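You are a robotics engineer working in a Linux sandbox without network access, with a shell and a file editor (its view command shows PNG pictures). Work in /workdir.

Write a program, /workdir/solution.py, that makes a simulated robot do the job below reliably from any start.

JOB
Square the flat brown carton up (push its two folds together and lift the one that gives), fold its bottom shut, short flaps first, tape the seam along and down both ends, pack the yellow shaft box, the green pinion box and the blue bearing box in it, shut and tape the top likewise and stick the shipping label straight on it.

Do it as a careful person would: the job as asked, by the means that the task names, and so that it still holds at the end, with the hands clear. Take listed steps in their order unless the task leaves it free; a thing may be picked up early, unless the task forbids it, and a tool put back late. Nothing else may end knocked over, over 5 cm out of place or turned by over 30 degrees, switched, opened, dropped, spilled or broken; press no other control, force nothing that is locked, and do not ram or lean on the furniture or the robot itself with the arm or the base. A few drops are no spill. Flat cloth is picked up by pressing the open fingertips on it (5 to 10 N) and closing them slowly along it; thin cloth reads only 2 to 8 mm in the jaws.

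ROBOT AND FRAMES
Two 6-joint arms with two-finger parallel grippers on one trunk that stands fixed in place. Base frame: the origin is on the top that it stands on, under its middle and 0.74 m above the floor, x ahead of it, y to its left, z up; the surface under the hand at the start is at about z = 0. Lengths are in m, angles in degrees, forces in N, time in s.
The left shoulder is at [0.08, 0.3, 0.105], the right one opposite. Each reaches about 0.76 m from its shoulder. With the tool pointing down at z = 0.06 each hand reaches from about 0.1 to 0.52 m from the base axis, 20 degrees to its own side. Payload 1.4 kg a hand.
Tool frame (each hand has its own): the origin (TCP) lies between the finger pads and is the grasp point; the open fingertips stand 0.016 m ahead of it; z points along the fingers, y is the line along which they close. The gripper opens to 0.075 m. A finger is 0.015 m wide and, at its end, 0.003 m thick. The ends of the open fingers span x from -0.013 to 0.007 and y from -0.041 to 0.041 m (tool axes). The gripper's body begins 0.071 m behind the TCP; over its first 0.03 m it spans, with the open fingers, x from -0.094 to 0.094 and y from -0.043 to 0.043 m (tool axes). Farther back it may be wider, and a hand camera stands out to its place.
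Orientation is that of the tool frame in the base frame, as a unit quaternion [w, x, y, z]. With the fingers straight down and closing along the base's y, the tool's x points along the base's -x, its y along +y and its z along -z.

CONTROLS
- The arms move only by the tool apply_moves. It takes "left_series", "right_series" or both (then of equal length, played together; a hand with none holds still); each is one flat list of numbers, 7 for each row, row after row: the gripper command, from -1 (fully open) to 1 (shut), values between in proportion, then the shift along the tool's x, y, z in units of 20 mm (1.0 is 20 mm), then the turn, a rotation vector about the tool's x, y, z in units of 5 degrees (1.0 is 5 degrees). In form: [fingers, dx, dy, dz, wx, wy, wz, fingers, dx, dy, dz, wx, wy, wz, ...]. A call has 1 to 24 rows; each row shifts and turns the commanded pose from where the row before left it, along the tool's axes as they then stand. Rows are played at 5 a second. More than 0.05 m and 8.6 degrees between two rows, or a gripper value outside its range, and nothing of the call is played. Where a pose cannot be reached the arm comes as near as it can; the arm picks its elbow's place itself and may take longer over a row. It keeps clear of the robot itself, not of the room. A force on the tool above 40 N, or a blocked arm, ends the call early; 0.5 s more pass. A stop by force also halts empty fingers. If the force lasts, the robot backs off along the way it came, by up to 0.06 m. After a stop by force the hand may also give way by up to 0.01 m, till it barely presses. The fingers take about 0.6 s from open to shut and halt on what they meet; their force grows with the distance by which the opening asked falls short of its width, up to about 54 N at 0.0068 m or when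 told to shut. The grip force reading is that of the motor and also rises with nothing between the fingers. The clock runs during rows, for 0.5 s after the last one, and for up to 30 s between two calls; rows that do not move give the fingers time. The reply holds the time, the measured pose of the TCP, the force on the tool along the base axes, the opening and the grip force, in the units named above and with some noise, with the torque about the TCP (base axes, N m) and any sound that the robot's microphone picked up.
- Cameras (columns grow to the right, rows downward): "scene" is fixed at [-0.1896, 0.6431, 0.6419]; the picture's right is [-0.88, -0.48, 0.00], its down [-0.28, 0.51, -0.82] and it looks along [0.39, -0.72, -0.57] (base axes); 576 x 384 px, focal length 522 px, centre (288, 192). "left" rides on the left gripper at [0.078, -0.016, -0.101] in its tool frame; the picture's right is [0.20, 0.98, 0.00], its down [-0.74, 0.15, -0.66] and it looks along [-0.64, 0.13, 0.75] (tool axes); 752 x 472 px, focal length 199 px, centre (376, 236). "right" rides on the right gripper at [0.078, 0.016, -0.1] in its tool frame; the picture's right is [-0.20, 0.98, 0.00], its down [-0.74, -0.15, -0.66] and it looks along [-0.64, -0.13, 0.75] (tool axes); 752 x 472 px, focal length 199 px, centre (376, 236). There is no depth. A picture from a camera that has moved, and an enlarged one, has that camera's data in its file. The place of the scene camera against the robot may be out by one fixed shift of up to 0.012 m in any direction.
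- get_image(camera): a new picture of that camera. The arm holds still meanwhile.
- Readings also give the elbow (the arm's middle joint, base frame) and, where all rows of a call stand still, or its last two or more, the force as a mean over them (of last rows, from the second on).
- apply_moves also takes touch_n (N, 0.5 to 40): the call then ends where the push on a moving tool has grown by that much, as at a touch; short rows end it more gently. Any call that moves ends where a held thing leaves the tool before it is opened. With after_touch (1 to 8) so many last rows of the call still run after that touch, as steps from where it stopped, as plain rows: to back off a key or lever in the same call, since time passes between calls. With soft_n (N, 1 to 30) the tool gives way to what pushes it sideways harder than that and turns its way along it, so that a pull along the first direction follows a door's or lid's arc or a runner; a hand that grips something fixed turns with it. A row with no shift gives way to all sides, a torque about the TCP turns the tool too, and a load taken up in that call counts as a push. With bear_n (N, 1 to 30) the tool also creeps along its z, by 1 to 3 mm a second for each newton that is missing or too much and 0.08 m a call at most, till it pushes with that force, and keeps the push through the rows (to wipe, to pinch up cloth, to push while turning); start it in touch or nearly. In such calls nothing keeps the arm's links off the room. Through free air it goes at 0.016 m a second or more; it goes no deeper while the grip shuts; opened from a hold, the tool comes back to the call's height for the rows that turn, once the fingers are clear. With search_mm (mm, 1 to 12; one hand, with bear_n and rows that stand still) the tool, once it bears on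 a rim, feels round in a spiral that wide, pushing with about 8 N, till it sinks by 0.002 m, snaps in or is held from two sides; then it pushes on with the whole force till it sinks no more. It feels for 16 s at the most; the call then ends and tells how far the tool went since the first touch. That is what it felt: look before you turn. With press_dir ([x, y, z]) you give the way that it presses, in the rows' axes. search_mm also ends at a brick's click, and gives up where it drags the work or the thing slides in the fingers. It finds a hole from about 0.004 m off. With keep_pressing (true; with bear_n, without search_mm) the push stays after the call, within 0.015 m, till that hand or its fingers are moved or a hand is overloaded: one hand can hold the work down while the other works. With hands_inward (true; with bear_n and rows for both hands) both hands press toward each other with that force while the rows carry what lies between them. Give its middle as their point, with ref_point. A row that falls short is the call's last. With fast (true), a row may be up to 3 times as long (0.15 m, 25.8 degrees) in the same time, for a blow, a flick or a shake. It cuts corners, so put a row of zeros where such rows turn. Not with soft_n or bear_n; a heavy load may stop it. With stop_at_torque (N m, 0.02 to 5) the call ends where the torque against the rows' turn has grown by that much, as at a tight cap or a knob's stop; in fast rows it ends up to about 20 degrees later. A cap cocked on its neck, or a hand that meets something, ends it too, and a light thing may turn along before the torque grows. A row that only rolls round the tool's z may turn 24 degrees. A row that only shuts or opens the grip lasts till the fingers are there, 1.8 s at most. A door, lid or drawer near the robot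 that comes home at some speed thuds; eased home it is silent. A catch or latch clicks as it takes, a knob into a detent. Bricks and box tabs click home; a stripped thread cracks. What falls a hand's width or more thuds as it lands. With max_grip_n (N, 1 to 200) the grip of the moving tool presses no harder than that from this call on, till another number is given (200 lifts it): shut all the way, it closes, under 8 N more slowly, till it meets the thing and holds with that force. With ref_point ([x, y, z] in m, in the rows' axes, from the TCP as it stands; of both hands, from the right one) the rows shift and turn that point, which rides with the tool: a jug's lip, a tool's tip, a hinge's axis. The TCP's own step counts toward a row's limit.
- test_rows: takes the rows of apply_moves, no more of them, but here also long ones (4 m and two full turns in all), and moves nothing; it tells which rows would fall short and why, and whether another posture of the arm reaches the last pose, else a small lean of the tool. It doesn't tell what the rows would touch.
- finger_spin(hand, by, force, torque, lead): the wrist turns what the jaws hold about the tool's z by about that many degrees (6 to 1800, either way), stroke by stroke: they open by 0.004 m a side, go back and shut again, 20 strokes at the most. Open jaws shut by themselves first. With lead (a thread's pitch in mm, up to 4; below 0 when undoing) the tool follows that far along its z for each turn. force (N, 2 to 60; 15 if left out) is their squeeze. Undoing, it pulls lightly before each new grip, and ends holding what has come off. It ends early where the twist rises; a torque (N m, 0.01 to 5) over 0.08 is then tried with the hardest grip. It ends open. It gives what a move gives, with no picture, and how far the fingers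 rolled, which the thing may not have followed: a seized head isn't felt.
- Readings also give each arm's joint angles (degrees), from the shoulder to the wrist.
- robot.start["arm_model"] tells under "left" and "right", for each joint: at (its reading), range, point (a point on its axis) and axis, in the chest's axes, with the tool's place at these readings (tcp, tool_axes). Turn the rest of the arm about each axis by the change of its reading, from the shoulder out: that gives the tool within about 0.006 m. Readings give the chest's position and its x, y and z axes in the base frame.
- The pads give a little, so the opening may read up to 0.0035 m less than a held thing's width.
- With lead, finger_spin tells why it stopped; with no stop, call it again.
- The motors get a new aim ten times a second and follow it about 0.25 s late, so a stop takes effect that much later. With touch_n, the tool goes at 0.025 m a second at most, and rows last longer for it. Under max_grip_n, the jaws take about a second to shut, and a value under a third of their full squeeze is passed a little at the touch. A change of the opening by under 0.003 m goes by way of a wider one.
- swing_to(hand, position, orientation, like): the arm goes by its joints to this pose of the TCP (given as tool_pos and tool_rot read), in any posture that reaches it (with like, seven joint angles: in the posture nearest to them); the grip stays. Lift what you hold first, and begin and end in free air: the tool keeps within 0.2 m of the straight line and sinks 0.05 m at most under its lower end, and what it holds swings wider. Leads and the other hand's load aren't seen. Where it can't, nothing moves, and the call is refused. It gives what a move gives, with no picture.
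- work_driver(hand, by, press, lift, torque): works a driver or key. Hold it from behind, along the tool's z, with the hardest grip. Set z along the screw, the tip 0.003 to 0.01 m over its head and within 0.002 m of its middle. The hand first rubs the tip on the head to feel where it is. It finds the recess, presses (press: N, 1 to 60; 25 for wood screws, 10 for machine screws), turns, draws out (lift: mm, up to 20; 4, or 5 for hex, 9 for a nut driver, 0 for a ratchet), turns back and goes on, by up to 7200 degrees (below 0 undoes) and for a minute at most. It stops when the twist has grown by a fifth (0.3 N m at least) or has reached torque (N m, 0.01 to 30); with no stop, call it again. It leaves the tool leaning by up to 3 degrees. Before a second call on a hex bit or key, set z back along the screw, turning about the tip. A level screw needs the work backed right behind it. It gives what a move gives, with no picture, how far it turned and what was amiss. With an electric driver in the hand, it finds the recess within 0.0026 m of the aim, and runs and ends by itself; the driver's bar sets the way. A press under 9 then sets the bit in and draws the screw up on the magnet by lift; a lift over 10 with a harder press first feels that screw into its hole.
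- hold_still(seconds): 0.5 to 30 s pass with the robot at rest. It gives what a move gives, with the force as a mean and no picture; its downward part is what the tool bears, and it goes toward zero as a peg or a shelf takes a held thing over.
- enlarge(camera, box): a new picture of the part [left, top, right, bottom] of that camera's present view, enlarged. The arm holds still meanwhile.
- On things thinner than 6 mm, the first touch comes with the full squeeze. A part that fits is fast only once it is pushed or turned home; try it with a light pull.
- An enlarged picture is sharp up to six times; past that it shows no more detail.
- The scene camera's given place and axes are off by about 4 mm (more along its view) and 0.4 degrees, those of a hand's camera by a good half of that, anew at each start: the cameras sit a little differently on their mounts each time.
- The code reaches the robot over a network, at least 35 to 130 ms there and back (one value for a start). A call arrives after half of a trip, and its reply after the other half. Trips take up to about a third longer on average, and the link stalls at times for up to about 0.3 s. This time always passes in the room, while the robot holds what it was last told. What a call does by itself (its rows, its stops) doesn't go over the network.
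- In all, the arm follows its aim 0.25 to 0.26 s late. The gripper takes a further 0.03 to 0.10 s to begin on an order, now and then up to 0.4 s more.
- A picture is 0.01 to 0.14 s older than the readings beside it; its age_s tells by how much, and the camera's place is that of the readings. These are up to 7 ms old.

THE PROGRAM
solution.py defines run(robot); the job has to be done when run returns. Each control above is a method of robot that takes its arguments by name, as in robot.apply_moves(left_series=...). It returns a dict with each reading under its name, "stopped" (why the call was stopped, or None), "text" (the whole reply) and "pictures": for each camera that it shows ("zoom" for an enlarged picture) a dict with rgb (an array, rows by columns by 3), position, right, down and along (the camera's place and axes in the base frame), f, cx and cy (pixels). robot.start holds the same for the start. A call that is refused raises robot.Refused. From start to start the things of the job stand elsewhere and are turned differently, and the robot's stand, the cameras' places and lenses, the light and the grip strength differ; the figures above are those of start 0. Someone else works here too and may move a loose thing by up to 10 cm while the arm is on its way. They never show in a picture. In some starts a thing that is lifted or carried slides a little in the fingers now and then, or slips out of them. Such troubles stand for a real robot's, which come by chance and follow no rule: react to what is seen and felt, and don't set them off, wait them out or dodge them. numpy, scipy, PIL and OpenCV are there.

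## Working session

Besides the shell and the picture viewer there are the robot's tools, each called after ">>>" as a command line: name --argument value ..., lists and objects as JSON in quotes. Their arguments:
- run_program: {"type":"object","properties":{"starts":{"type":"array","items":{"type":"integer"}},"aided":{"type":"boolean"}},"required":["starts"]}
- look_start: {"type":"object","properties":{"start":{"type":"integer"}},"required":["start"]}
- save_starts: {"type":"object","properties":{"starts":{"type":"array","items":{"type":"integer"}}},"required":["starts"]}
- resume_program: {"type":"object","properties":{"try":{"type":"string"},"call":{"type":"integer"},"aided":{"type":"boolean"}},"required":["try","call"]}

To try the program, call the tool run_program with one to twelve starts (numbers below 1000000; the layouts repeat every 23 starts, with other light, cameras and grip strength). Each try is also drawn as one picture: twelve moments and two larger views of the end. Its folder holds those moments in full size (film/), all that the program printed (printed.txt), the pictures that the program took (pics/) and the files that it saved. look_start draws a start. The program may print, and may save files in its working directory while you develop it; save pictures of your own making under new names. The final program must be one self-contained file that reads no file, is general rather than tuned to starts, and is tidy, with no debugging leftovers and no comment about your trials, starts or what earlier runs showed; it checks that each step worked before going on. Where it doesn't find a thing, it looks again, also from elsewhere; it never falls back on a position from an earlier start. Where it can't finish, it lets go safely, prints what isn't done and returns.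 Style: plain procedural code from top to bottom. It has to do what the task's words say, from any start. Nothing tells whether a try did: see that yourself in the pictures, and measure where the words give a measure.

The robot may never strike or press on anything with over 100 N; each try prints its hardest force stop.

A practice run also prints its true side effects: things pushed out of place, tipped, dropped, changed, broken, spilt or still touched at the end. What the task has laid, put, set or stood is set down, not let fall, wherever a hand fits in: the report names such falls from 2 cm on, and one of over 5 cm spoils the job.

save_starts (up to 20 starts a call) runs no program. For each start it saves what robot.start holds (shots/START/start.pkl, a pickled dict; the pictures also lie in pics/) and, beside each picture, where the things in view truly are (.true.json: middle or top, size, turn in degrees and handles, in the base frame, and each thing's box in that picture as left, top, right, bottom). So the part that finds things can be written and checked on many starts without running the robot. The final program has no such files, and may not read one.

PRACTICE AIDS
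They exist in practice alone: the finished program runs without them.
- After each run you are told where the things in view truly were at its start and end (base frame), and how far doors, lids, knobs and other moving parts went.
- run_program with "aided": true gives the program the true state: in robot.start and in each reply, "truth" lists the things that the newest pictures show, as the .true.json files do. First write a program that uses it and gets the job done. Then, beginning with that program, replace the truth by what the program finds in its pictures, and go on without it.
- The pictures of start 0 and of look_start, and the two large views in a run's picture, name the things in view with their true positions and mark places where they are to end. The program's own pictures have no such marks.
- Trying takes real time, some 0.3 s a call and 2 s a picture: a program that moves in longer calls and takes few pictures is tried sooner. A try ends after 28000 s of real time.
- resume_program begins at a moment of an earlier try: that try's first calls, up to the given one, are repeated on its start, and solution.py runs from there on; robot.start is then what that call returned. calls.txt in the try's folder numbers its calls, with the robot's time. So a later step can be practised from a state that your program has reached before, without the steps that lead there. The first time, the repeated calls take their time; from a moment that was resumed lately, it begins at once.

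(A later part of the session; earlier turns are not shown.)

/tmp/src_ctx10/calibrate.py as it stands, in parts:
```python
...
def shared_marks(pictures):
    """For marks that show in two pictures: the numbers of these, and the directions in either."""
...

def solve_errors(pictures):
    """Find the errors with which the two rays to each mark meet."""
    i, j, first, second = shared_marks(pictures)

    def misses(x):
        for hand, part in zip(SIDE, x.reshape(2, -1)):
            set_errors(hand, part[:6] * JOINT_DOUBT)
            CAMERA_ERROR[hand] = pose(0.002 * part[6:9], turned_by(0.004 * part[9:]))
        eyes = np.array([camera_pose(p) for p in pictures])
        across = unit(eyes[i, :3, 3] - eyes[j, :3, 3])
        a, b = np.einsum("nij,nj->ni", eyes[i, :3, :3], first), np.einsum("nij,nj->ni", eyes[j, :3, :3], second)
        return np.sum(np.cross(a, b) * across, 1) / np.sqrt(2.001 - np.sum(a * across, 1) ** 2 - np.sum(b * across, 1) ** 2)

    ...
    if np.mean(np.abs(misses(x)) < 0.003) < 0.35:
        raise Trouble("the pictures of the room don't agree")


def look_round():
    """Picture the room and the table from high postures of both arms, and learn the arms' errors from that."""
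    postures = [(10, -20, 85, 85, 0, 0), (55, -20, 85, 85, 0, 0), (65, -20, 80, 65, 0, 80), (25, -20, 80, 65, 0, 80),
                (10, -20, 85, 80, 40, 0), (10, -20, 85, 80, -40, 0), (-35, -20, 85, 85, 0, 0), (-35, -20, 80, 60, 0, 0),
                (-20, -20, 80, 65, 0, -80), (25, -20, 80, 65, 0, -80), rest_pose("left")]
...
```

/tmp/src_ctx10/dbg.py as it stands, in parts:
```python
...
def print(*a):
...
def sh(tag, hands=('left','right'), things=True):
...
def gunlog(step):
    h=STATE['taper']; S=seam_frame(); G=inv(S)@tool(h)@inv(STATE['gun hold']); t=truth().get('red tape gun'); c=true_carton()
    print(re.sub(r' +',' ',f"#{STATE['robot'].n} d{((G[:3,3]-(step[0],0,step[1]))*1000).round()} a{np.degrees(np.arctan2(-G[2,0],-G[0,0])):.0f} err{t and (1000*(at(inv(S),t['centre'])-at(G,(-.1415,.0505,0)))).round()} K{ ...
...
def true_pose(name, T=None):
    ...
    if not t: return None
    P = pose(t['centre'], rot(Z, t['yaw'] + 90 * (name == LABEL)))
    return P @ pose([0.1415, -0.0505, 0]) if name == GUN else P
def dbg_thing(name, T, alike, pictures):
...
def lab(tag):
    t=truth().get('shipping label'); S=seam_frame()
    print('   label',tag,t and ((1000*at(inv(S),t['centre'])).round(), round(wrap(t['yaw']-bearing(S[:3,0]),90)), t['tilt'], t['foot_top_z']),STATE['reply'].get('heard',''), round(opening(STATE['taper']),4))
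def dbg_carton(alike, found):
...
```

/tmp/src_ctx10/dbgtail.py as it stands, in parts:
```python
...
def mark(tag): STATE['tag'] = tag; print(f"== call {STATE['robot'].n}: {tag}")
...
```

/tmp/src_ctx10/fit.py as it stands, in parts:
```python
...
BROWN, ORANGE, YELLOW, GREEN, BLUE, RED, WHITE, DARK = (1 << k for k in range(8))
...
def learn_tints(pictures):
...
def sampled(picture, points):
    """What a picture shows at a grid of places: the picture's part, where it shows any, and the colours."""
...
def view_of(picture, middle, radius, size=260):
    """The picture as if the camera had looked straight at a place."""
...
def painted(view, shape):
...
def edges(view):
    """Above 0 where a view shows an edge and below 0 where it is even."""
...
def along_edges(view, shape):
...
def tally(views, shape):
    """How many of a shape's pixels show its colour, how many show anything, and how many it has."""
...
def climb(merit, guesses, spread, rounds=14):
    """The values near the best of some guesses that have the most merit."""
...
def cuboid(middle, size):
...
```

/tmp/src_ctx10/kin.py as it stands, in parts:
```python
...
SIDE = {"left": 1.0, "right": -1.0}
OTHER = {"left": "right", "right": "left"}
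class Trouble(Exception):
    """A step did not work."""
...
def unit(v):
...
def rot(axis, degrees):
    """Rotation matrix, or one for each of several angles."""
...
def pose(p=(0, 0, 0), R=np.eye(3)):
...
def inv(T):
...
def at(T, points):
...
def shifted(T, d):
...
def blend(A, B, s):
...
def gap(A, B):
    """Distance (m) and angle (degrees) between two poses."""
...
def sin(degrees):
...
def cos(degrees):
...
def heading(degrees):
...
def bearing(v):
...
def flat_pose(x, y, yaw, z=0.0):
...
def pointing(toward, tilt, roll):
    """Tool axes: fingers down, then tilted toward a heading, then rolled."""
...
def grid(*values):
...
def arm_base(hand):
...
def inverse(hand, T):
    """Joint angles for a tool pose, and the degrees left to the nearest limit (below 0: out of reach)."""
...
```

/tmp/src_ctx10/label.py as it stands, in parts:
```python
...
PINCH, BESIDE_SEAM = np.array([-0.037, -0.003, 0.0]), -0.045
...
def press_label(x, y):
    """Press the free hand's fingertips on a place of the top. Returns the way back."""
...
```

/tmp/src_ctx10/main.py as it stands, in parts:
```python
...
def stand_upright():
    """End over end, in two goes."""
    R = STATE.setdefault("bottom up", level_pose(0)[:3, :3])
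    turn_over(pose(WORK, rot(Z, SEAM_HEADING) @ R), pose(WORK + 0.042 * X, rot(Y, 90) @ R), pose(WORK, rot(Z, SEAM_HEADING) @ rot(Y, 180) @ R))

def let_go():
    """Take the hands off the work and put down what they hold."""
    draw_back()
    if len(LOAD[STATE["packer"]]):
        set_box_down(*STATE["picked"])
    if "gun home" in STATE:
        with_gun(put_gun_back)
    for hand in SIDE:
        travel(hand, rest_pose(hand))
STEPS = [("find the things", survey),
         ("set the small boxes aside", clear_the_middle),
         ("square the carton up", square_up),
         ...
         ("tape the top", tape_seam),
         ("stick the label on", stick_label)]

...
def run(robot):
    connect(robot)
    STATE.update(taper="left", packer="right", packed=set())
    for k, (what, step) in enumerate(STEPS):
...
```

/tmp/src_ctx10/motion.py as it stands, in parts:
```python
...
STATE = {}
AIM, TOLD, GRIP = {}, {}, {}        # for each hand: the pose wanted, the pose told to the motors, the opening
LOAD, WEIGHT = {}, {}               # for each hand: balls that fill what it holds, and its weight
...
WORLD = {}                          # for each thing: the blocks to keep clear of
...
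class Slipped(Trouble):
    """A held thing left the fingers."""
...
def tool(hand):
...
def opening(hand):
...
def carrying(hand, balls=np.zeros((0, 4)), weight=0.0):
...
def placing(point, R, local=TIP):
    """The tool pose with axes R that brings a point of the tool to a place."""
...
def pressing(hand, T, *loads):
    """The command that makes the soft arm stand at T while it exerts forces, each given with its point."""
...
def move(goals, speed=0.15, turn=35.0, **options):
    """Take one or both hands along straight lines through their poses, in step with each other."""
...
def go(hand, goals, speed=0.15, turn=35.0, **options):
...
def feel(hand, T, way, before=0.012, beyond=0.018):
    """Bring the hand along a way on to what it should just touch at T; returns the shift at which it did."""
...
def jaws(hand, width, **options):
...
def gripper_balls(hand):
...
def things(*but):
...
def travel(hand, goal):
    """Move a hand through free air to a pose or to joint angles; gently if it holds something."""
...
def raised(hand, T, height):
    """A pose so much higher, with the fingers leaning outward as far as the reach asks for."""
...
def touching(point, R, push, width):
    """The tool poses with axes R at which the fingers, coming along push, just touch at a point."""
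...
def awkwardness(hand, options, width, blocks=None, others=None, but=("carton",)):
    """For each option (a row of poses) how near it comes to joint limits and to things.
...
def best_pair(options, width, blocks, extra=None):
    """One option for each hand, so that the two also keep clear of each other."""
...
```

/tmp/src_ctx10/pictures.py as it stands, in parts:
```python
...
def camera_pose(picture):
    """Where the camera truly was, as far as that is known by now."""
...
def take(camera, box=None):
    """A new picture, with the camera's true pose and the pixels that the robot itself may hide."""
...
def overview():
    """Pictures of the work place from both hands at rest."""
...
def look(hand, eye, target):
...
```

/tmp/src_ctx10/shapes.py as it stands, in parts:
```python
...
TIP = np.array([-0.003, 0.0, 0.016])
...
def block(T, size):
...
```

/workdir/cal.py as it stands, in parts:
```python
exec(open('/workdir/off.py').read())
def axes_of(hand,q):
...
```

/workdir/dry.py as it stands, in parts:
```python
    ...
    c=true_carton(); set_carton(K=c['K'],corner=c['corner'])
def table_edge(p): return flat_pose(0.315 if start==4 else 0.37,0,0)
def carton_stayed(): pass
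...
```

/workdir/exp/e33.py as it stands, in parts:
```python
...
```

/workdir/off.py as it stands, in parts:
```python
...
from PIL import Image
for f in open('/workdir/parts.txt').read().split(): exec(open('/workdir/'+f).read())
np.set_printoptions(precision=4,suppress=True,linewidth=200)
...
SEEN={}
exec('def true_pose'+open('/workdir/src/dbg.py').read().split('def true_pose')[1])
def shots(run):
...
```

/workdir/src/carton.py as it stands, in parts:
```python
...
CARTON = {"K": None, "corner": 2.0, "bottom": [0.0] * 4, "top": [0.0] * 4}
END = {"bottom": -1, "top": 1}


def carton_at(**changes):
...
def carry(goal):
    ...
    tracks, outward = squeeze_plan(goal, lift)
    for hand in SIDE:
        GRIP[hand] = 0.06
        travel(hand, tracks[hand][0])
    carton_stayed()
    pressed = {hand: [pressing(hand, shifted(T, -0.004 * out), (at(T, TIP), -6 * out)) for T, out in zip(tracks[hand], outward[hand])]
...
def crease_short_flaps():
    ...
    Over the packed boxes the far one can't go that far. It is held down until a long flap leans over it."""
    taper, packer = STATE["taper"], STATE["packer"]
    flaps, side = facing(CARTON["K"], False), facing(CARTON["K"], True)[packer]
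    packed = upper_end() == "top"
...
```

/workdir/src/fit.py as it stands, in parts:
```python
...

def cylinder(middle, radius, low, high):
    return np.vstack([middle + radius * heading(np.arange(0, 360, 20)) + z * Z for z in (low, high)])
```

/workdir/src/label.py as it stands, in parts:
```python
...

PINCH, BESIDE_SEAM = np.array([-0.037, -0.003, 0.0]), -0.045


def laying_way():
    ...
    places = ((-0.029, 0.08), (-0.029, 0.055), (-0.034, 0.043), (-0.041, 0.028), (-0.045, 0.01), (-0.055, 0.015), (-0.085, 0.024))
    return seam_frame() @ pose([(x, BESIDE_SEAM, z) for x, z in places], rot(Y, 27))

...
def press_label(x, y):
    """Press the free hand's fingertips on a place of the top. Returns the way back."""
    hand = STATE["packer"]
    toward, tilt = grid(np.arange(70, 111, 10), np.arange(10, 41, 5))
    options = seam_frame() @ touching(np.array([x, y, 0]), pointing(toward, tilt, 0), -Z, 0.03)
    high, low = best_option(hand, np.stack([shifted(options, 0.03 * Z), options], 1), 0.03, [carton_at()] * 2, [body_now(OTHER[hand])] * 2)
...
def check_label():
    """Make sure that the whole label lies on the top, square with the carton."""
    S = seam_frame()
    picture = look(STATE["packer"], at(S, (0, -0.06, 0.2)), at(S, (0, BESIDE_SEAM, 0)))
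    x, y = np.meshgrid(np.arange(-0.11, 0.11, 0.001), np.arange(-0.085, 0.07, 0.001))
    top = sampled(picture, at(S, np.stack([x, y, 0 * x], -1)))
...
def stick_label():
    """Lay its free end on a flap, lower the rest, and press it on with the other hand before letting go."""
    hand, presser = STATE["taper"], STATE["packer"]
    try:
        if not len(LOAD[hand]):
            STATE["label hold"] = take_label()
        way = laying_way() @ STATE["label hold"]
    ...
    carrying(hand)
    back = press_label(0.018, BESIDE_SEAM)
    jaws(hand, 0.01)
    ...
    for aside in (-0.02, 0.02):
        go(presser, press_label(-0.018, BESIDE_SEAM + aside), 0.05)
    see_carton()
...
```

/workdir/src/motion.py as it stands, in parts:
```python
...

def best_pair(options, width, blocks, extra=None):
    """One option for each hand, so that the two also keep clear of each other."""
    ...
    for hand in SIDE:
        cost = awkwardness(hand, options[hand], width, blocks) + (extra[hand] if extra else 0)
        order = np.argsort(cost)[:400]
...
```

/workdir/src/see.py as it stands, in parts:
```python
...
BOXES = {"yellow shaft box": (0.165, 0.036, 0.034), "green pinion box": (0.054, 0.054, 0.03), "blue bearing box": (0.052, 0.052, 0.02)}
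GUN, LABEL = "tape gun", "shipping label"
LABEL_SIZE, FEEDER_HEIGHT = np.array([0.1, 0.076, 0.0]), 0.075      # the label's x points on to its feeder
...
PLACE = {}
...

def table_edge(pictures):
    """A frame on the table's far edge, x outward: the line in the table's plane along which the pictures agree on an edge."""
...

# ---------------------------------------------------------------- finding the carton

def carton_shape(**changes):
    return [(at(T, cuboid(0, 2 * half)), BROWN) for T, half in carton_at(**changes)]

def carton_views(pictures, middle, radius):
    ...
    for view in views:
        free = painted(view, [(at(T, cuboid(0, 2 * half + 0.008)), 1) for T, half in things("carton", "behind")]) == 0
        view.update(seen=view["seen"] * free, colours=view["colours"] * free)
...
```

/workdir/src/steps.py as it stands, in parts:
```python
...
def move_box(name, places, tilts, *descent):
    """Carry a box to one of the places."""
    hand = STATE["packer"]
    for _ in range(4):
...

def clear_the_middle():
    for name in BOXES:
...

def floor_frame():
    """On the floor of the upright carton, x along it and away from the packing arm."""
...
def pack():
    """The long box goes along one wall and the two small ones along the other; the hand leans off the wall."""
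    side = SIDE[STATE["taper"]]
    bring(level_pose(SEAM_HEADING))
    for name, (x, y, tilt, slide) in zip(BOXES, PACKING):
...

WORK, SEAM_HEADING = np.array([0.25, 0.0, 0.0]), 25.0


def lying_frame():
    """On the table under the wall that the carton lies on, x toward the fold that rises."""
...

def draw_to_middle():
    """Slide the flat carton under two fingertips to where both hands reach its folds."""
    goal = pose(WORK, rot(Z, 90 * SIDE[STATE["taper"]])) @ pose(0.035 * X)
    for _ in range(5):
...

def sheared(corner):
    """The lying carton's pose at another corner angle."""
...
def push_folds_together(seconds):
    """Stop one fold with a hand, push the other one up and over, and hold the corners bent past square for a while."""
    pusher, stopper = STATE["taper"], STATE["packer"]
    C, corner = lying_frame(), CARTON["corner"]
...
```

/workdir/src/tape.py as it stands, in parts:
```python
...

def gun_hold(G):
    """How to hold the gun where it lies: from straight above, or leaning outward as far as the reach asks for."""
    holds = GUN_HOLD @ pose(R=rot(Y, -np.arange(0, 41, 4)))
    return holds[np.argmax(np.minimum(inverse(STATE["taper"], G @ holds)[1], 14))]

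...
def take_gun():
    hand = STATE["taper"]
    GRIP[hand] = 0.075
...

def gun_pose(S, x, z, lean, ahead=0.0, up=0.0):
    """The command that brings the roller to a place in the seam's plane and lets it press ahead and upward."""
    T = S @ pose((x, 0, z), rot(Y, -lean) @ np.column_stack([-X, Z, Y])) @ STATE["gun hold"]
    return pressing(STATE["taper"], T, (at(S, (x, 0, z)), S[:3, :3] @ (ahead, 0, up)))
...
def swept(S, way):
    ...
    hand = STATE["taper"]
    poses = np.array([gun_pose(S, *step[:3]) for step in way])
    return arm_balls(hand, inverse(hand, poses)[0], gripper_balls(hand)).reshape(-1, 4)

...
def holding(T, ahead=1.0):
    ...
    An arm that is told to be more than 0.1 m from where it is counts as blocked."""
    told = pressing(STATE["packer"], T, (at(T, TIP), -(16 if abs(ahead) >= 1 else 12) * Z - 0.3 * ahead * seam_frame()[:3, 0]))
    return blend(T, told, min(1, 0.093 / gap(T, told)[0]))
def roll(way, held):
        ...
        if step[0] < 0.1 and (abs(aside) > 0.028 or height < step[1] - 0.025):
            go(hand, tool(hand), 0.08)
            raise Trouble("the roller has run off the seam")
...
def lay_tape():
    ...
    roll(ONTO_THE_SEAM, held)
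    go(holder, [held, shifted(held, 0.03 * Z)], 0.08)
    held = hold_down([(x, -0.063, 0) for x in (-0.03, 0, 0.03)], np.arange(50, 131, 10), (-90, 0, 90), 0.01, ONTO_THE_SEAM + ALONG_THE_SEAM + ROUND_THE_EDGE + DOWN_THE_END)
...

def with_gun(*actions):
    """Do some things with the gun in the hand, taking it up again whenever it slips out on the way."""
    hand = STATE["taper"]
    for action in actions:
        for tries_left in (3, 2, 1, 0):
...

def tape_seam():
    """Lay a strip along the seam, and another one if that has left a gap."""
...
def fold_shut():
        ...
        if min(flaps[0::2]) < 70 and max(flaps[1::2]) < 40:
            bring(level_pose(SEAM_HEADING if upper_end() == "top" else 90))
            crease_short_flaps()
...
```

```bash
cd /workdir && python3 - <<'E'
exec(open('/workdir/ed.py').read())
# ---- calibration gives the marks' places
f='/workdir/src/calibrate.py'
sub(f,'''def solve_errors(pictures):
    """Find the errors with which the two rays to each mark meet."""
    i, j, first, second = shared_marks(pictures)
''','''def solve_errors(pictures):
    """Find the errors with which the two rays to each mark meet. Returns the places where they clearly do."""
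    i, j, first, second = shared_marks(pictures)

    def sight_lines():
        eyes = np.array([camera_pose(p) for p in pictures])
        return eyes[i, :3, 3], eyes[j, :3, 3], np.einsum("nij,nj->ni", eyes[i, :3, :3], first), np.einsum("nij,nj->ni", eyes[j, :3, :3], second)
''')
cut(f,'''        eyes = np.array([camera_pose(p) for p in pictures])
        across''','''        return np.sum(np.cross''','''        here, there, a, b = sight_lines()
        across = unit(here - there)
''')
sub(f,'''        raise Trouble("the pictures of the room don't agree")
''','''        raise Trouble("the pictures of the room don't agree")
    here, there, a, b = sight_lines()
    normal = np.cross(a, b)
    spread = np.sum(normal ** 2, 1) + 1e-9
    places = here + a * (np.sum(np.cross(there - here, b) * normal, 1) / spread)[:, None]
    return places[(spread > 0.02) & (np.abs(misses(x)) < 0.006)]
''')
sub(f,'''and learn the arms' errors from that."""''','''and learn the arms' errors from that.

    Returns the pictures and the places of marks in them."""''')
sub(f,'''    for hand in SIDE:
        for q in postures:''','''    for hand in SIDE:
        q = inverse(hand, AIM[hand])[0]
        travel(hand, (q[0], *postures[0][1:5], q[5]))
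        for q in postures:''')
sub(f,'''    solve_errors(pictures)
    return [dict(p, pose=camera_pose(p)) for p in pictures]''','''    marks = solve_errors(pictures)
    return [dict(p, pose=camera_pose(p)) for p in pictures], marks''')

# ---- shapes
f='/workdir/src/shapes.py'
open(f,'a').write('''

# ---------------------------------------------------------------- the leaflet
# It leans back over a foot plate. Its frame lies in the plate's middle, x toward its back.

LEAFLET_FOOT, LEAFLET_LEAN = np.array([0.193, 0.42, 0.004]), 30


def leaflet_blocks(T):
    return [block(T @ pose((-0.02, 0, 0.133), rot(Y, LEAFLET_LEAN)), (0.004, 0.42, 0.305)), block(T, LEAFLET_FOOT)]
''')

# ---- seeing
f='/workdir/src/fit.py'
sub(f,'''def cylinder(''','''def shape_of(blocks, colour=1, wider=0.0):
    return [(at(T, cuboid(0, 2 * half + wider)), colour) for T, half in blocks]


def cylinder(''')
f='/workdir/src/see.py'
sub(f,'GUN, LABEL = "tape gun", "shipping label"','GUN, LABEL, LEAFLET = "tape gun", "shipping label", "leaflet"')
sub(f,'''    return [(at(T, cuboid(0, 2 * half)), BROWN) for T, half in carton_at(**changes)]''','''    return shape_of(carton_at(**changes), BROWN)''')
sub(f,'''painted(view, [(at(T, cuboid(0, 2 * half + 0.008)), 1) for T, half in things("carton", "behind")])''','''painted(view, shape_of(things("carton", "room"), wider=0.008))''')
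cut(f,'def table_edge','# ---------------------------------------------------------------- finding the carton','''def put_leaflet(T):
    PLACE[LEAFLET], WORLD[LEAFLET] = T, leaflet_blocks(T)


def see_leaflet(pictures, guesses):
    """Find the leaflet by its edges, near one of some poses."""
    middle = guesses[len(guesses) // 2]
    views = [view_of(p, middle[:3, 3] + 0.12 * Z, 0.35) for p in pictures]
    views = sorted(views, key=lambda view: -tally([view], shape_of(leaflet_blocks(middle)))[1])[:8]
    views = [dict(view, edges=edges(view)) for view in views]

    def merit(place):
        return sum(along_edges(view, shape_of(leaflet_blocks(flat_pose(*place)))) for view in views)

    around = np.column_stack(grid(np.linspace(-0.024, 0.024, 5), (-0.01, 0, 0.01), (-4, 0, 4)))
    places = np.vstack([(T[0, 3], T[1, 3], bearing(T[:3, 0])) + around for T in guesses])
    put_leaflet(flat_pose(*climb(merit, places, (0.006, 0.006, 2), 8)))
    dbg_thing(LEAFLET, PLACE[LEAFLET], 0, pictures)  # DBG


def find_leaflet(pictures, marks):
    """If it stands ahead of the robot, its print gives many marks high over the table."""
    marks = marks[np.all(np.abs(marks - (0.4, 0, 0.19)) < (0.2, 0.5, 0.1), 1)]
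    print("   marks ahead", len(marks))  # DBG
    if len(marks) > 50:
        normal = min(rot(Z, range(-30, 31)) @ rot(Y, LEAFLET_LEAN)[:, 0], key=lambda n: np.ptp(np.percentile(marks @ n, (15, 85))))
        board = leaflet_blocks(flat_pose(0, 0, bearing(normal)))[0][0]
        depth = (np.median(marks @ normal) - board[:3, 3] @ normal) / cos(LEAFLET_LEAN)
        sideways = np.median(marks @ board[:3, 1]) + np.linspace(-0.18, 0.18, 13)
        see_leaflet(pictures, flat_pose(0, 0, bearing(normal)) @ pose(depth * X + np.outer(sideways, Y)))


def table_edge(pictures, nearest):
    """A frame on the table's far edge, x outward: the line in the table's plane along which the pictures agree on an edge."""
    x, y = np.meshgrid(np.arange(0, 1, 0.004), np.arange(-0.6, 0.6, 0.01))
    steps, counts = 0, 0.5
    for p in pictures:
        hidden = painted(dict(p, seen=np.uint8(p["robot"])), shape_of(WORLD[LEAFLET], wider=0.01)) > 0 if LEAFLET in WORLD else False
        strip = sampled(dict(p, robot=p["robot"] | hidden), np.stack([x, y, 0 * x], -1))
        seen = cv2.erode(strip["seen"], np.ones((5, 5))) > 0
        step = np.abs(np.gradient(cv2.GaussianBlur(np.log(strip["rgb"] + 20.0), (0, 0), 1), axis=1)).max(-1)
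        steps, counts = steps + np.minimum(step, 0.06) * seen, counts + seen

    def agreement(line):
        columns = np.int32((line[0] - y[:, 0] * sin(line[1]) / cos(line[1])) / 0.004)
        return np.median((steps / counts)[range(len(y)), columns])

    ahead, yaw = max(zip(*grid(np.arange(nearest, 0.7, 0.004), range(-20, 21))), key=agreement)
    print("   edge", round(ahead, 3), yaw, round(agreement((ahead, yaw)), 3))  # DBG
    return flat_pose(ahead, 0, yaw)


def nearer_hand(place):
    return "left" if place[1] > 0 else "right"


def survey():
    """Learn the errors of the arms and the cameras, and where everything is. Behind the leaflet the table meets the wall."""
    WORLD["room"] = [block(pose((-0.3, 0, 0.13)), (0.42, 2, 0.27))]
    pictures, marks = look_round()
    mark("calibrated")  # DBG
    STATE["scene"] = take("scene")
    learn_tints(pictures + [STATE["scene"]])
    find_leaflet(pictures, marks)
    STATE["edge"] = table_edge(pictures, PLACE[LEAFLET][0, 3] + 0.1 if LEAFLET in PLACE else 0.26)
    if LEAFLET in PLACE:
        WORLD["room"].append(block(STATE["edge"] @ pose(0.08 * X), (0.2, 3, 3)))
    if not spot_in(GUN, pictures, np.zeros(3), 0.9):
        raise Trouble("the tape gun is nowhere to be seen")
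    gun = PLACE[GUN][:3, 3]
    STATE["packer"] = OTHER[nearer_hand(gun)]
    for name, hand, near in [(LABEL, nearer_hand(gun), gun)] + [(name, STATE["packer"], 0.2 * X) for name in BOXES]:
        if not spot_in(name, pictures, near, 0.4):
            search(name, hand, near)
    find_flat_carton(pictures)
    STATE.update(pusher=nearer_hand(CARTON["K"][:3, 0]), homes=dict(PLACE))


''')

# ---- roles
import re
f='/workdir/src/kin.py'
f='/workdir/src/carton.py'
s=open(f).read()
s=s.replace('''END = {"bottom": -1, "top": 1}''','''END = {"bottom": -1, "top": 1}
WORK, SEAM_HEADING = np.array([0.25, 0.0, 0.0]), 25.0
TAPER, HOLDER = "left", "right"     # As the gun lies, only the left hand can draw it along the seam away from the robot.''')
s=s.replace('''    taper, packer = STATE["taper"], STATE["packer"]\n''','')
s=re.sub(r'\btaper\b','TAPER',s); s=re.sub(r'\bpacker\b','HOLDER',s)
open(f,'w').write(s)

f='/workdir/src/steps.py'
sub(f,'''WORK, SEAM_HEADING = np.array([0.25, 0.0, 0.0]), 25.0


''','')
sub(f,'''    side = SIDE[STATE["taper"]]
    bring(level_pose(SEAM_HEADING))''','''    side = -SIDE[STATE["packer"]]
    bring(level_pose(side * SEAM_HEADING))''')
cut(f,'def draw_to_middle','def sheared','''def slide_flat(start, goal, spots, blocks_at=None):
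    """Slide a flat thing to another pose under two fingertips. For each hand there are some spots on it to choose from."""
    path = np.array([blend(start, goal, s) for s in (0, 0, 0.25, 0.5, 0.75, 1, 1)])
    options, extra = {}, {}
    for hand in SIDE:
        k, toward, tilt, roll = grid(range(len(spots[hand])), np.arange(0, 360, 20), (10, 20, 30, 40), (-90, -45, 0, 45, 90))
        on_it = path @ placing(spots[hand][k], pointing(toward, tilt, roll))[:, None]
        options[hand] = shifted(on_it, np.outer((0.03, 0, 0, 0, 0, 0, 0.03), Z))
        extra[hand], GRIP[hand] = tilt / 200 - np.linalg.norm(spots[hand][k], axis=1), 0.0
    tracks = best_pair(options, 0.0, blocks_at and [blocks_at(T) for T in path], extra, ("carton", LEAFLET) if blocks_at else ("carton",))
    for hand in SIDE:
        travel(hand, tracks[hand][0])
    carton_stayed()
    for hand in SIDE:
        tracks[hand] = shifted(tracks[hand], feel(hand, tracks[hand][1], -Z))
    ways = {hand: unit(track[-1, :3, 3] - track[0, :3, 3]) for hand, track in tracks.items()}
    move({hand: [pressing(hand, T, (at(T, TIP), -6 * Z + 3 * ways[hand] * (k > 0))) for k, T in enumerate(track[1:-1])]
          for hand, track in tracks.items()}, 0.06)
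    sh("dragged")  # DBG
    move({hand: track[-2:] for hand, track in tracks.items()})


def draw_to_middle():
    """Slide the flat carton to where both hands reach its folds."""
    pusher, goal = STATE["pusher"], lying_pose() @ pose(0.005 * X, rot(X, 90))
    spots = {pusher: np.column_stack(grid((0.11, 0.15, 0.19), (-0.03, 0.03), 0.013)),
             OTHER[pusher]: np.column_stack(grid((-0.09, -0.06), (-0.03, 0.03), 0.013))}
    for _ in range(5):
        C, before = lying_frame(), CARTON["K"]
        if gap(C, goal)[0] < 0.02 and gap(C, goal)[1] < 4:
            return
        slide_flat(C, goal, spots)
        set_carton(K=goal @ inv(C) @ before)
        see_carton((blend(before, CARTON["K"], 0.6), 2))
    raise Trouble("the flat carton does not slide")


''')
sub(f,'pusher, stopper = STATE["taper"], STATE["packer"]','pusher, stopper = STATE["pusher"], OTHER[STATE["pusher"]]')
sub(f,'SIDE[STATE["taper"]])) @ pose(0.03','SIDE[STATE["pusher"]])) @ pose(0.03')
f='/workdir/src/motion.py'
sub(f,'def best_pair(options, width, blocks, extra=None):','def best_pair(options, width, blocks, extra, but=("carton",)):')
sub(f,'awkwardness(hand, options[hand], width, blocks) + (extra[hand] if extra else 0)','awkwardness(hand, options[hand], width, blocks, but=but) + extra[hand]')

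f='/workdir/src/label.py'
s=open(f).read()
s=s.replace('''PINCH, BESIDE_SEAM = np.array([-0.037, -0.003, 0.0]), -0.045

''','''PINCH = np.array([-0.037, -0.003, 0.0])


def labeller():
    return nearer_hand(PLACE[LABEL][:3, 3])


def label_frame():
    """Where the label is to lie: on the long flap that is farther from the feeder."""
    return seam_frame() @ pose(-0.045 * SIDE[labeller()] * Y)

''')
s=s.replace('seam_frame() @ pose([(x, BESIDE_SEAM, z)','label_frame() @ pose([(x, 0, z)')
s=s.replace('''    hand = STATE["taper"]''','''    hand = labeller()''').replace('''    hand = STATE["packer"]''','''    hand = OTHER[labeller()]''')
s=s.replace('on a place of the top. Returns','on a place of the label. Returns')
s=s.replace('seam_frame() @ touching(np.array([x, y, 0]), pointing(toward, tilt, 0)','label_frame() @ touching(np.array([x, y, 0]), pointing(-SIDE[hand] * toward, tilt, 0)')
s=s.replace('''    S = seam_frame()
    picture = look(STATE["packer"], at(S, (0, -0.06, 0.2)), at(S, (0, BESIDE_SEAM, 0)))
    x, y = np.meshgrid(np.arange(-0.11, 0.11, 0.001), np.arange(-0.085, 0.07, 0.001))''','''    hand, S = OTHER[labeller()], seam_frame()
    picture = look(hand, at(S, (0, 0.06 * SIDE[hand], 0.2)), label_frame()[:3, 3])
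    x, y = np.meshgrid(np.arange(-0.11, 0.11, 0.001), SIDE[hand] * np.arange(-0.07, 0.085, 0.001))''')
s=s.replace('''    hand, presser = STATE["taper"], STATE["packer"]
    try:
        if not len(LOAD[hand]):
''','''    hand, presser = labeller(), OTHER[labeller()]
    try:
        if not len(LOAD[hand]):
            if hand != TAPER:
                bring(level_pose(-SEAM_HEADING))
''')
s=s.replace('press_label(0.018, BESIDE_SEAM)','press_label(0.018, 0)').replace('BESIDE_SEAM + aside','aside')
open(f,'w').write(s)

f='/workdir/src/tape.py'
cut(f,'def gun_hold','def gun_pose','''def gun_hold(hand, G):
    """How to hold the gun where it lies: from straight above, or leaning outward as far as the reach asks for."""
    holds = GUN_HOLD @ pose(R=rot(Y, -np.arange(0, 41, 4)))
    return holds[np.argmax(np.minimum(inverse(hand, G @ holds)[1], 14))]


def gun_lifted(hand, T):
    inward = heading(bearing(arm_base(hand) - T[:3, 3]))
    return shifted(T, np.outer((0.025, 0.09), Z) + np.outer((0.01, 0.07), inward))


def take_gun(hand):
    GRIP[hand] = 0.075
    for _ in range(3):
        seen = PLACE[GUN]
        travel(hand, raised(hand, seen @ gun_hold(hand, seen), 0.07))
        if still_there(GUN, hand):
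            break
    STATE["gun hold"] = gun_hold(hand, PLACE[GUN])
    STATE.setdefault("gun rest", PLACE[GUN])
    T = PLACE[GUN] @ STATE["gun hold"]
    GRIP[hand] = 0.06
    go(hand, [raised(hand, T, 0.06), shifted(T, 0.025 * Z), T], 0.08)
    jaws(hand, 0.0, max_grip_n=200)
    if abs(opening(hand) - 0.022) > 0.006:
        raise Slipped("the tape gun is not in the fingers")
    carrying(hand, carried(inv(STATE["gun hold"]), GUN_BALLS), 3.9)
    del WORLD[GUN]
    go(hand, gun_lifted(hand, T), 0.08)


def put_gun_down(hand):
    T = STATE["gun rest"] @ STATE["gun hold"]
    low, high = gun_lifted(hand, T)
    travel(hand, high)
    go(hand, [low, shifted(T, 0.006 * Z)], 0.08)
    carrying(hand)
    go(hand, T, 0.02)
    jaws(hand, 0.06)
    go(hand, [shifted(T, 0.025 * Z), raised(hand, T, 0.07)])
    put(GUN, STATE.pop("gun rest"))


''')
s=open(f).read()
s=s.replace('STATE["taper"]','TAPER').replace('STATE["packer"]','HOLDER')
open(f,'w').write(s)
E
grep -n "TAPER\|HOLDER" src/tape.py | cut -c1-150
```

```text
57:    return pressing(TAPER, T, (at(S, (x, 0, z)), S[:3, :3] @ (ahead, 0, up)))
75:    hand = TAPER
81:    return (inv(seam_frame()) @ tool(TAPER) @ inv(STATE["gun hold"]))[:3, 3]
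88:    told = pressing(HOLDER, T, (at(T, TIP), -(16 if abs(ahead) >= 1 else 12) * Z - 0.3 * ahead * seam_frame()[:3, 0]))
94:    hand, steer, heard = TAPER, STATE["steer"], ""
97:            stopped = move({hand: gun_pose(seam_frame() @ pose(steer), *step), HOLDER: holding(held, step[3])}, 0.05, 22)
114:    hand, S, astride = HOLDER, seam_frame(), width > 0.05
132:    holder, steer = HOLDER, np.zeros(3)
164:    hand = TAPER
185:    pictures = [look(TAPER, at(S, (0.22, 0.12, 0.06)), at(S, (0.1, 0, -0.03))),
186:                look(HOLDER, at(S, (-0.25, -0.12, 0.12)), at(S, (-0.1, 0, -0.03)))]
203:        with_gun(lambda: travel(TAPER, gun_pose(seam_frame(), -OUT - 0.04, 0, 76)), lay_tape, put_gun_back)
```

```bash
cd /workdir && python3 - <<'E'
exec(open('/workdir/ed.py').read())
f='/workdir/src/tape.py'
cut(f,'def gun_hold','def gun_lifted','''def gun_hold(hand):
    """How to hold the gun where it lies and where it is to lie: from straight above, or leaning as far as the reach asks for."""
    holds = GUN_HOLD @ pose(R=rot(Y, -np.arange(0, 41, 4)))
    margins = [inverse(hand, G @ holds)[1] for G in (PLACE[GUN], STATE.get("gun rest", PLACE[GUN]))]
    return holds[np.argmax(np.minimum(np.min(margins, 0), 14))]


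''')
sub(f,'''        seen = PLACE[GUN]
        travel(hand, raised(hand, seen @ gun_hold(hand, seen), 0.07))''','''        travel(hand, raised(hand, PLACE[GUN] @ gun_hold(hand), 0.07))''')
sub(f,'''gun_hold(hand, PLACE[GUN])
''','''gun_hold(hand)
    STATE.setdefault("gun home", PLACE[GUN])
''')
sub(f,'''    put(GUN, STATE.pop("gun rest"))
''','''    put(GUN, STATE["gun rest"])
    still_there(GUN, hand)
    if gap(PLACE[GUN] @ STATE["gun hold"], T)[0] > 0.035:
        raise Slipped("the tape gun does not lie where it should")
    del STATE["gun rest"]
''')
sub(f,'''    hand = TAPER
    poses = np.array([gun_pose(S, *step[:3]) for step in way])
    return arm_balls(hand, inverse(hand, poses)[0], gripper_balls(hand))''','''    poses = np.array([gun_pose(S, *step[:3]) for step in way])
    return arm_balls(TAPER, inverse(TAPER, poses)[0], gripper_balls(TAPER))''')
sub(f,'''hand, steer, heard = TAPER, STATE["steer"], ""''','''steer, heard = STATE["steer"], ""''')
sub(f,'move({hand: gun_pose','move({TAPER: gun_pose'); sub(f,'go(hand, tool(hand), 0.08)','go(TAPER, tool(TAPER), 0.08)')
sub(f,'''    holder, steer = HOLDER, np.zeros(3)
    STATE["steer"] = steer
''','''    steer = STATE["steer"] = np.zeros(3)
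'''); sub(f,'go(holder,','go(HOLDER,',0)
sub(f,'''def with_gun(*actions):
    """Do some things with the gun in the hand, taking it up again whenever it slips out on the way."""
    hand = TAPER
    for action in actions:''','''def with_gun(hand, *actions):
    """Take the gun, do some things with it and put it down; take it up again whenever it slips out on the way."""
    for action in (*actions, lambda: put_gun_down(hand)):''')
sub(f,'''        bring(level_pose(SEAM_HEADING))
        with_gun(lambda: travel(TAPER, gun_pose(seam_frame(), -OUT - 0.04, 0, 76)), lay_tape, put_gun_back)''','''        bring(taping_pose())
        with_gun(TAPER, lambda: travel(TAPER, gun_pose(seam_frame(), -OUT - 0.04, 0, 76)), lay_tape)''')
sub(f,'''def tape_seam():''','''def taping_pose():
    """The carton in the work place, turned so far that the gun's handle will clear what stands beyond it."""
    def room(yaw):
        S = flat_pose(*WORK[:2], yaw, HEIGHT)
        return min(0.03, off_blocks(carried(gun_frame(S, *DOWN_THE_END[-1][:3]), GUN_BALLS), things("carton", GUN, *BOXES)))

    return level_pose(max(SEAM_HEADING + np.arange(0, 13, 3), key=room))


def tape_seam():''')
sub(f,'''def gun_pose(S, x, z, lean, ahead=0.0, up=0.0):''','''def gun_frame(S, x, z, lean):
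    return S @ pose((x, 0, z), rot(Y, -lean) @ np.column_stack([-X, Z, Y]))


def gun_pose(S, x, z, lean, ahead=0.0, up=0.0):''')
sub(f,'''    T = S @ pose((x, 0, z), rot(Y, -lean) @ np.column_stack([-X, Z, Y])) @ STATE["gun hold"]''','''    T = gun_frame(S, x, z, lean) @ STATE["gun hold"]''')
sub(f,'''bring(level_pose(SEAM_HEADING if upper_end() == "top" else 90))''','''bring(taping_pose() if upper_end() == "top" else level_pose(90))''')
sub(f,'''            bring(level_pose(SEAM_HEADING))
            crease_long''','''            bring(taping_pose())
            crease_long''')

open('/workdir/src/room.py','w').write('''

# ---------------------------------------------------------------- making room, and putting things back

def move_leaflet(goal):
    """Slide it by the two ends of its foot plate."""
    spots = {hand: np.column_stack(grid((-0.02, 0.02, 0.06), side * (LEAFLET_FOOT[1] / 2 - 0.022), 0.002)) for hand, side in SIDE.items()}
    for _ in range(4):
        before = PLACE[LEAFLET]
        if gap(before, goal)[0] < 0.02 and gap(before, goal)[1] < 6:
            return
        slide_flat(before, goal, spots, leaflet_blocks)
        put_leaflet(goal)
        see_leaflet(overview() + [take("scene")], [blend(before, goal, s) for s in np.linspace(0, 1, 5)])
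    raise Trouble("the leaflet does not slide")


def gun_lying(x, y, yaw):
    """The gun's pose on the table, given by the place where it is held."""
    return flat_pose(x, y, yaw, GUN_LEVEL) @ pose(-GUN_HOLD[:3, 3] * (1, 1, 0))


def pass_gun(giver, goal):
    """Get the gun to a place on the other hand's side, by way of a spot that both hands reach."""
    if SIDE[giver] * (PLACE[GUN] @ GUN_HOLD)[1, 3] > 0.1:
        spots = np.array([gun_lying(*place) for place in zip(*grid(np.arange(0.22, 0.39, 0.02), np.arange(-0.08, 0.09, 0.02), range(120, 241, 10)))])
        cost = np.exp(-off_blocks(np.array([carried(G, GUN_BALLS) for G in spots]), things(GUN)) / 0.02)
        for hand in SIDE:
            ways = np.array([[T, *gun_lifted(hand, T)] for T in spots @ GUN_HOLD])
            lifted = np.array([carried(T @ inv(GUN_HOLD), GUN_BALLS) for T in ways[:, -1]])
            cost += awkwardness(hand, ways, 0.06, but=[GUN]) + np.exp(-off_blocks(lifted, things(GUN)) / 0.02)
        print("   hand over", (spots[cost.argmin()] @ GUN_HOLD)[:2, 3], round(bearing(spots[cost.argmin()][:3, 0])), cost.min().round(2))  # DBG
        STATE["gun rest"] = spots[cost.argmin()]
        with_gun(giver)
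    if gap(PLACE[GUN], goal)[0] > 0.05:
        STATE["gun rest"] = goal
        with_gun(OTHER[giver])


def make_room():
    """Clear the work place, and lay the gun where the hand that tapes can take it."""
    for name in BOXES:
        if np.min(SIDE[STATE["packer"]] * outline(PLACE[name], BOXES[name])[:, 1]) < 0.27:
            set_aside(name)
    if LEAFLET in PLACE:
        move_leaflet(STATE["edge"] @ pose((-0.135, min(STATE["homes"][LEAFLET][1, 3], -0.15), 0)))
    if nearer_hand(STATE["homes"][GUN][:3, 3]) != TAPER:
        pass_gun(HOLDER, gun_lying(0.48, 0.34, -90))


def put_things_back():
    """Undo what was done to make room; the carton has to give way for that."""
    gun_passed = nearer_hand(STATE["gun home"][:3, 3]) != TAPER
    if gun_passed or LEAFLET in PLACE:
        bring(shifted(level_pose(90), (-0.07, -0.1, 0)))
    if gun_passed:
        pass_gun(TAPER, STATE["gun home"])
    if LEAFLET in PLACE:
        see_leaflet(overview() + [take("scene")], [PLACE[LEAFLET]])
        move_leaflet(STATE["homes"][LEAFLET])
    let_go()
''')
sub('/workdir/parts.txt','src/main.py','src/room.py src/main.py')
cut('/workdir/src/steps.py','def clear_the_middle','def floor_frame')
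f='/workdir/src/main.py'
sub(f,'''    if len(LOAD[STATE["packer"]]):
        set_box_down(*STATE["picked"])
    if "gun home" in STATE:
        with_gun(put_gun_back)
''','''    if "gun rest" in STATE:
        with_gun(STATE["gun hand"])
    if len(LOAD[STATE["packer"]]):
        set_box_down(*STATE["picked"])
''')
sub(f,'("set the small boxes aside", clear_the_middle)','("make room", make_room)')
sub(f,'''stick_label)]''','''stick_label),
         ("put things back", put_things_back)]''')
sub(f,'STATE.update(taper="left", packer="right", packed=set())','STATE.update(packer=HOLDER, packed=set())')
sub('/workdir/src/tape.py','''    for action in (*actions,''','''    STATE["gun hand"] = hand
    for action in (*actions,''')
f='/workdir/src/dbg.py'
sub(f,"h=STATE['taper']","h=TAPER"); sub(f,"opening(STATE['taper'])","opening(labeller())"); sub(f,"90 * (name == LABEL)","90 * (name in (LABEL, LEAFLET))")
sub('/workdir/off.py',"STATE['taper']","TAPER")
f='/workdir/dry.py'
sub(f,'def table_edge(p): return flat_pose(0.315 if start==4 else 0.37,0,0)','''def table_edge(p,n): return flat_pose(0.644 if n>0.3 else 0.315 if start==4 else 0.37,0,0)
def see_leaflet(*a): pass
def find_leaflet(p,m):
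    if start in (0,2,12): T=true_pose(LEAFLET); T[2,3]=0; put_leaflet(T)''')
E
./mk.sh exp/e33.py && timeout 300 python3 dry.py 0 2>&1 | grep -v "up$\|touch\|pick\| set " | cut -c1-100 | tr '\n' '|' | sed 's/  */ /g'
```

```text
07:52:02
== call 24: calibrated|== call 24: find the things|[49s/0] low|[61s/0] low|[75s/1] low| pair 679 435 cost 0.14 0.30 room 0.367|[93s/1] dragged| hand over [0.34 0.04] 120 1.77|Traceback (most recent call last):| File "solution.py", line 2436, in run| File "solution.py", line 2280, in run| File "solution.py", line 2262, in attempt| File "solution.py", line 2200, in make_room| File "solution.py", line 2186, in pass_gun| File "solution.py", line 1989, in with_gun|TypeError: take_gun() missing 1 required positional argument: 'hand'||== call 64: end|0 clock 101 calls 61 cpu 2|
```

```bash
cd /workdir && sed -i 's/take_gun()/take_gun(hand)/' src/tape.py && cat > dr.sh <<'E'
#!/bin/bash
timeout 500 python3 /workdir/dry.py "$@" 2>&1 | grep -v "^\[\|touch\|pick\| set " | sed -E 's/pair [0-9]+ [0-9]+ cost/P/; s/option (l|r)[a-z]+ [0-9]+ cost/\1/; s/margin /m/; s/room /r/; s/== call [0-9]+:/==/; s/0\././g' | cut -c1-130 | tr '\n' '|' | sed 's/  */ /g'; echo
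E
chmod +x dr.sh; ./mk.sh exp/e33.py && (./dr.sh 0 > /tmp/o1 & ./dr.sh 2 > /tmp/o2; wait; cat /tmp/o1 /tmp/o2)
```

```text
07:52:10
== calibrated|== find the things| P .14 .30 r.367| hand over [.34 .04] 120 1.77| settle left .011 1.7| settle left .016 4.3|== make room| P -.01 .03 r.068| settle left .015 3.0| track right [356 230 230 216 204 192 178 180 180 180 180 180] [1. .5 .2 .2 .3 .3 .3 .3 .3 .2 .2 .1]| track right [166 166 180 180 180 180] [.3 .3 .2 .2 .1 .1]|== square the carton up| P .68 .73 r.248|== stand it bottom up| P .44 .57 r.030|== flaps| P 1.13 .53 r.170| P .15 .28 r.033|== flaps|== fold the bottom shut| settle left .012 2.7| settle left .018 6.0| r 1.49 m39 r-.001| r .44 m25 r.027| settle left .022 8.4| settle left .015 2.6|== tape laid| settle left .014 2.6| l .42 m24 r.018| r .35 m13 r.067| tape ..........................................................................................|== tape the bottom| P .44 .23 r.170| P .97 .49 r.182| P 1.02 1.98 r.182| P .94 28.89 r.182|Could not stand it upright: the hands have no room.| at stand_upright:2227 turn_over:1443 bring:1432 carry:1399 squeeze_plan:1392 best_pair:729|== trouble| P 1.02 1.98 r.182| P .94 28.89 r.182|Could not stand it upright: the hands have no room.| at stand_upright:2227 turn_over:1443 bring:1432 carry:1399 squeeze_plan:1392 best_pair:729|== trouble| P 1.02 1.98 r.182| P .94 28.89 r.182|Could not stand it upright: the hands have no room.| at stand_upright:2227 turn_over:1443 bring:1432 carry:1399 squeeze_plan:1392 best_pair:729|== trouble|Not done: stand it upright, pack the boxes, fold the top shut, tape the top, stick the label on, put things back|== end|0 clock 476 calls 238 cpu 15|
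== calibrated|== find the things| P .14 .83 r.370| hand over [.28 .08] 130 1.19|== make room| P -.02 .03 r.086| track right [106 106 232 218 204 192 178 180 180 180 180 180] [2.3 1.8 .7 .3 .3 .3 .3 .3 .3 .2 .2 .1]| track right [166 166 180 180 180 180] [.3 .3 .2 .2 .1 .1]|== square the carton up| P .68 .75 r.248|== stand it bottom up| P .44 .57 r.030|== flaps| P 1.13 .53 r.170| P .15 .28 r.033|== flaps|== fold the bottom shut| settle left .011 2.4| settle left .018 6.0| r 1.49 m39 r-.001| r .44 m25 r.027| settle left .022 8.4| settle left .015 2.6|== tape laid| settle left .014 2.6| l .42 m24 r.018| r .35 m13 r.067| tape ..........................................................................................|== tape the bottom| P .44 .23 r.170| P .97 .49 r.182| P 1.02 1.98 r.182| P .94 28.89 r.182|Could not stand it upright: the hands have no room.| at stand_upright:2227 turn_over:1443 bring:1432 carry:1399 squeeze_plan:1392 best_pair:729|== trouble| P 1.02 1.98 r.182| P .94 28.89 r.182|Could not stand it upright: the hands have no room.| at stand_upright:2227 turn_over:1443 bring:1432 carry:1399 squeeze_plan:1392 best_pair:729|== trouble| P 1.02 1.98 r.182| P .94 28.89 r.182|Could not stand it upright: the hands have no room.| at stand_upright:2227 turn_over:1443 bring:1432 carry:1399 squeeze_plan:1392 best_pair:729|== trouble|Not done: stand it upright, pack the boxes, fold the top shut, tape the top, stick the label on, put things back|== end|2 clock 473 calls 237 cpu 17|
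```

```bash
cd /workdir && sed -i 's/; s\/0\\.\/.\/g/; s\/\\b0\\.\/.\/g/' dr.sh && sed -i 's/touch\\|pick/touch\\|settle\\|pick/' dr.sh && cat > /tmp/a.py <<'E'
exec(open('/workdir/off.py').read())
fake(); R=rot(X,180)
for name in ('none','leaflet','wall'):
  for dx in (0.042,0.03,0.015):
    WORLD.clear()
    if name=='leaflet': put_leaflet(flat_pose(0.509,-0.15,0))
    if name=='wall': WORLD['room']=[block(pose(0.724*X),(0.2,3,3))]
    set_carton(K=on_table(pose(WORK+dx*X,rot(Y,90)@R),corner=90,bottom=[90]*4),corner=90,bottom=[90]*4)
    print(name,dx,end='')
    try:
        t,_=squeeze_plan(on_table(pose(WORK,rot(Z,25)@rot(Y,180)@R)),0.015)
        if name=='none' and dx>0.04:
            T=t['right']; print(T[[1,-2],:3,3],T[[1,-2],:3,2],T[[1,-2],:3,0]); print([round(off_blocks(body('right',U,0.06),leaflet_blocks(flat_pose(0.509,-0.15,0))),3) for U in T])
    except Trouble: pass
E
python3 /tmp/a.py
```

```text
none 0.042   pair 1792 2897 cost 0.35 0.80 room 0.184
[[ 0.254  -0.1043  0.1657]
 [ 0.3322 -0.076   0.0946]] [[ 0.2714  0.9613 -0.0479]
 [-0.4418  0.7297 -0.5219]] [[-0.9467  0.2756  0.1669]
 [-0.0905  0.5425  0.8352]]
[np.float64(0.13), np.float64(0.13), np.float64(0.137), np.float64(0.149), np.float64(0.139), np.float64(0.116), np.float64(0.086), np.float64(0.035), np.float64(-0.019), np.float64(-0.026), np.float64(-0.036)]
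none 0.03   pair 1792 2896 cost 0.35 0.95 room 0.184
none 0.015   pair 1792 132 cost 0.35 100.03 room 0.184
leaflet 0.042   pair 1792 143 cost 0.35 9.85 room 0.184
leaflet 0.03   pair 1792 2896 cost 0.35 28.94 room 0.184
leaflet 0.015   pair 1792 132 cost 0.35 100.03 room 0.184
wall 0.042   pair 1792 2897 cost 0.35 0.80 room 0.184
wall 0.03   pair 1792 2896 cost 0.35 0.95 room 0.184
wall 0.015   pair 1792 132 cost 0.35 100.03 room 0.184
```

```bash
cd /workdir && python3 - <<'E'
exec(open('/workdir/ed.py').read())
f='/workdir/src/main.py'
cut(f,'''    R = STATE.setdefault("bottom up"''','def let_go','''    taped = STATE.setdefault("taped", taping_pose())
    R = STATE.setdefault("bottom up", level_pose(0)[:3, :3])
    turn_over(taped, pose(WORK + 0.042 * X, rot(Y, 90) @ R), pose(WORK, rot(Z, packing_heading()) @ rot(Y, 180) @ R))


''')
f='/workdir/src/steps.py'
sub(f,'level_pose(side * SEAM_HEADING)','level_pose(packing_heading())')
sub(f,'def floor_frame','''def packing_heading():
    return -SIDE[STATE["packer"]] * SEAM_HEADING


def floor_frame''')
E
./mk.sh exp/e33.py && (./dr.sh 0 > /tmp/o1 & ./dr.sh 2 > /tmp/o2; wait; ./dr.sh 12 > /tmp/o3; cat /tmp/o1 /tmp/o2 | sed 's/.*tape the bottom|//' | cut -c1-1500; cat /tmp/o3 | sed 's/== square the.*== stick the label on/.../'| cut -c1-1000)
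```

```text
07:52:50
 P .97 .56 r0.185| P 1.18 1.03 r0.183|== stand it upright| l .57 m19 r0.044|== pack the boxes| P 1.89 1.95 r0.136| P 3.49 .31 r0.036| r .19 m27 r0.027|== flaps| P .11 .16 r0.027|== flaps|== fold the top shut| r 1.48 m54 r-.001| r .36 m24 r0.026|== tape laid| l .20 m19 r0.029| r .12 m21 r0.045| tape ..........................................................................................|== tape the top| P .55 .66 r0.133| r .51 m12 r0.067| r 107.21 m-6 r0.000|Could not stick the label on: the right hand has no room.| at stick_label:2137 take_label:2090 best_option:692|== trouble| r .51 m12 r0.067| r 107.21 m-6 r0.000|Could not stick the label on: the right hand has no room.| at stick_label:2137 take_label:2090 best_option:692|== trouble| r .51 m12 r0.067| r 107.21 m-6 r0.000|Could not stick the label on: the right hand has no room.| at stick_label:2137 take_label:2090 best_option:692|== trouble|Not done: stick the label on, put things back|== end|0 clock 743 calls 357 cpu 21|
 P .97 .56 r0.185| P 1.18 1.03 r0.183|== stand it upright| l .58 m19 r0.044|== pack the boxes| P 1.89 1.95 r0.136| P 3.49 .31 r0.036| r .19 m27 r0.027|== flaps| P .11 .16 r0.027|== flaps|== fold the top shut| r 1.48 m54 r-.001| r .36 m24 r0.026|== tape laid| l .20 m20 r0.029| r .12 m21 r0.046| tape ..........................................................................................|== tape the top| P .55 .66 r0.133| r .13 m23 r0.067| r 29.77 m8 r-.053|Could not stick the label on: the right hand has no room.| at stick_label:2137 take_label:2090 best_option:692|== trouble| r .13 m23 r0.067| r 29.77 m8 r-.053|Could not stick the label on: the right hand has no room.| at stick_label:2137 take_label:2090 best_option:692|== trouble| r .13 m23 r0.067| r 29.77 m8 r-.053|Could not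 stick the label on: the right hand has no room.| at stick_label:2137 take_label:2090 best_option:692|== trouble|Not done: stick the label on, put things back|== end|2 clock 741 calls 356 cpu 24|
== calibrated|== find the things| P .14 .30 r0.367| hand over [.24 .08] 140 .55|== make room| P -.01 -.04 r0.102| track right [230 230 230 216 204 192 178 180 180 180 180 180] [.3 .2 .1 .2 .3 .3 .3 .3 .3 .2 .2 .1]| track right [166 166 180 180 180 180] [.3 .3 .2 .2 .1 .1]|== square the carton up| P .68 .73 r0.248|== stand it bottom up| P .44 .57 r0.030|== flaps| P 1.13 .53 r0.170| P .15 .28 r0.033|== flaps|== fold the bottom shut| r 1.49 m39 r-.001| r .44 m25 r0.027|== tape laid| l .42 m24 r0.019| r .35 m13 r0.067| tape ..........................................................................................|== tape the bottom| P .97 .56 r0.185| P 1.18 1.03 r0.183|== stand it upright| l .57 m19 r0.043|== pack the boxes| P 1.89 1.95 r0.136| P 3.49 .31 r0.036| r .19 m27 r0.027|== flaps| P .11 .16 r0.027|== flaps|== fold the top shut| r 1.48 m54 r-.001| r .36 m24 r0.026|== tape laid| l .20 m19 r0.030| r .12 m21 r0.045| tape ................................................................
```

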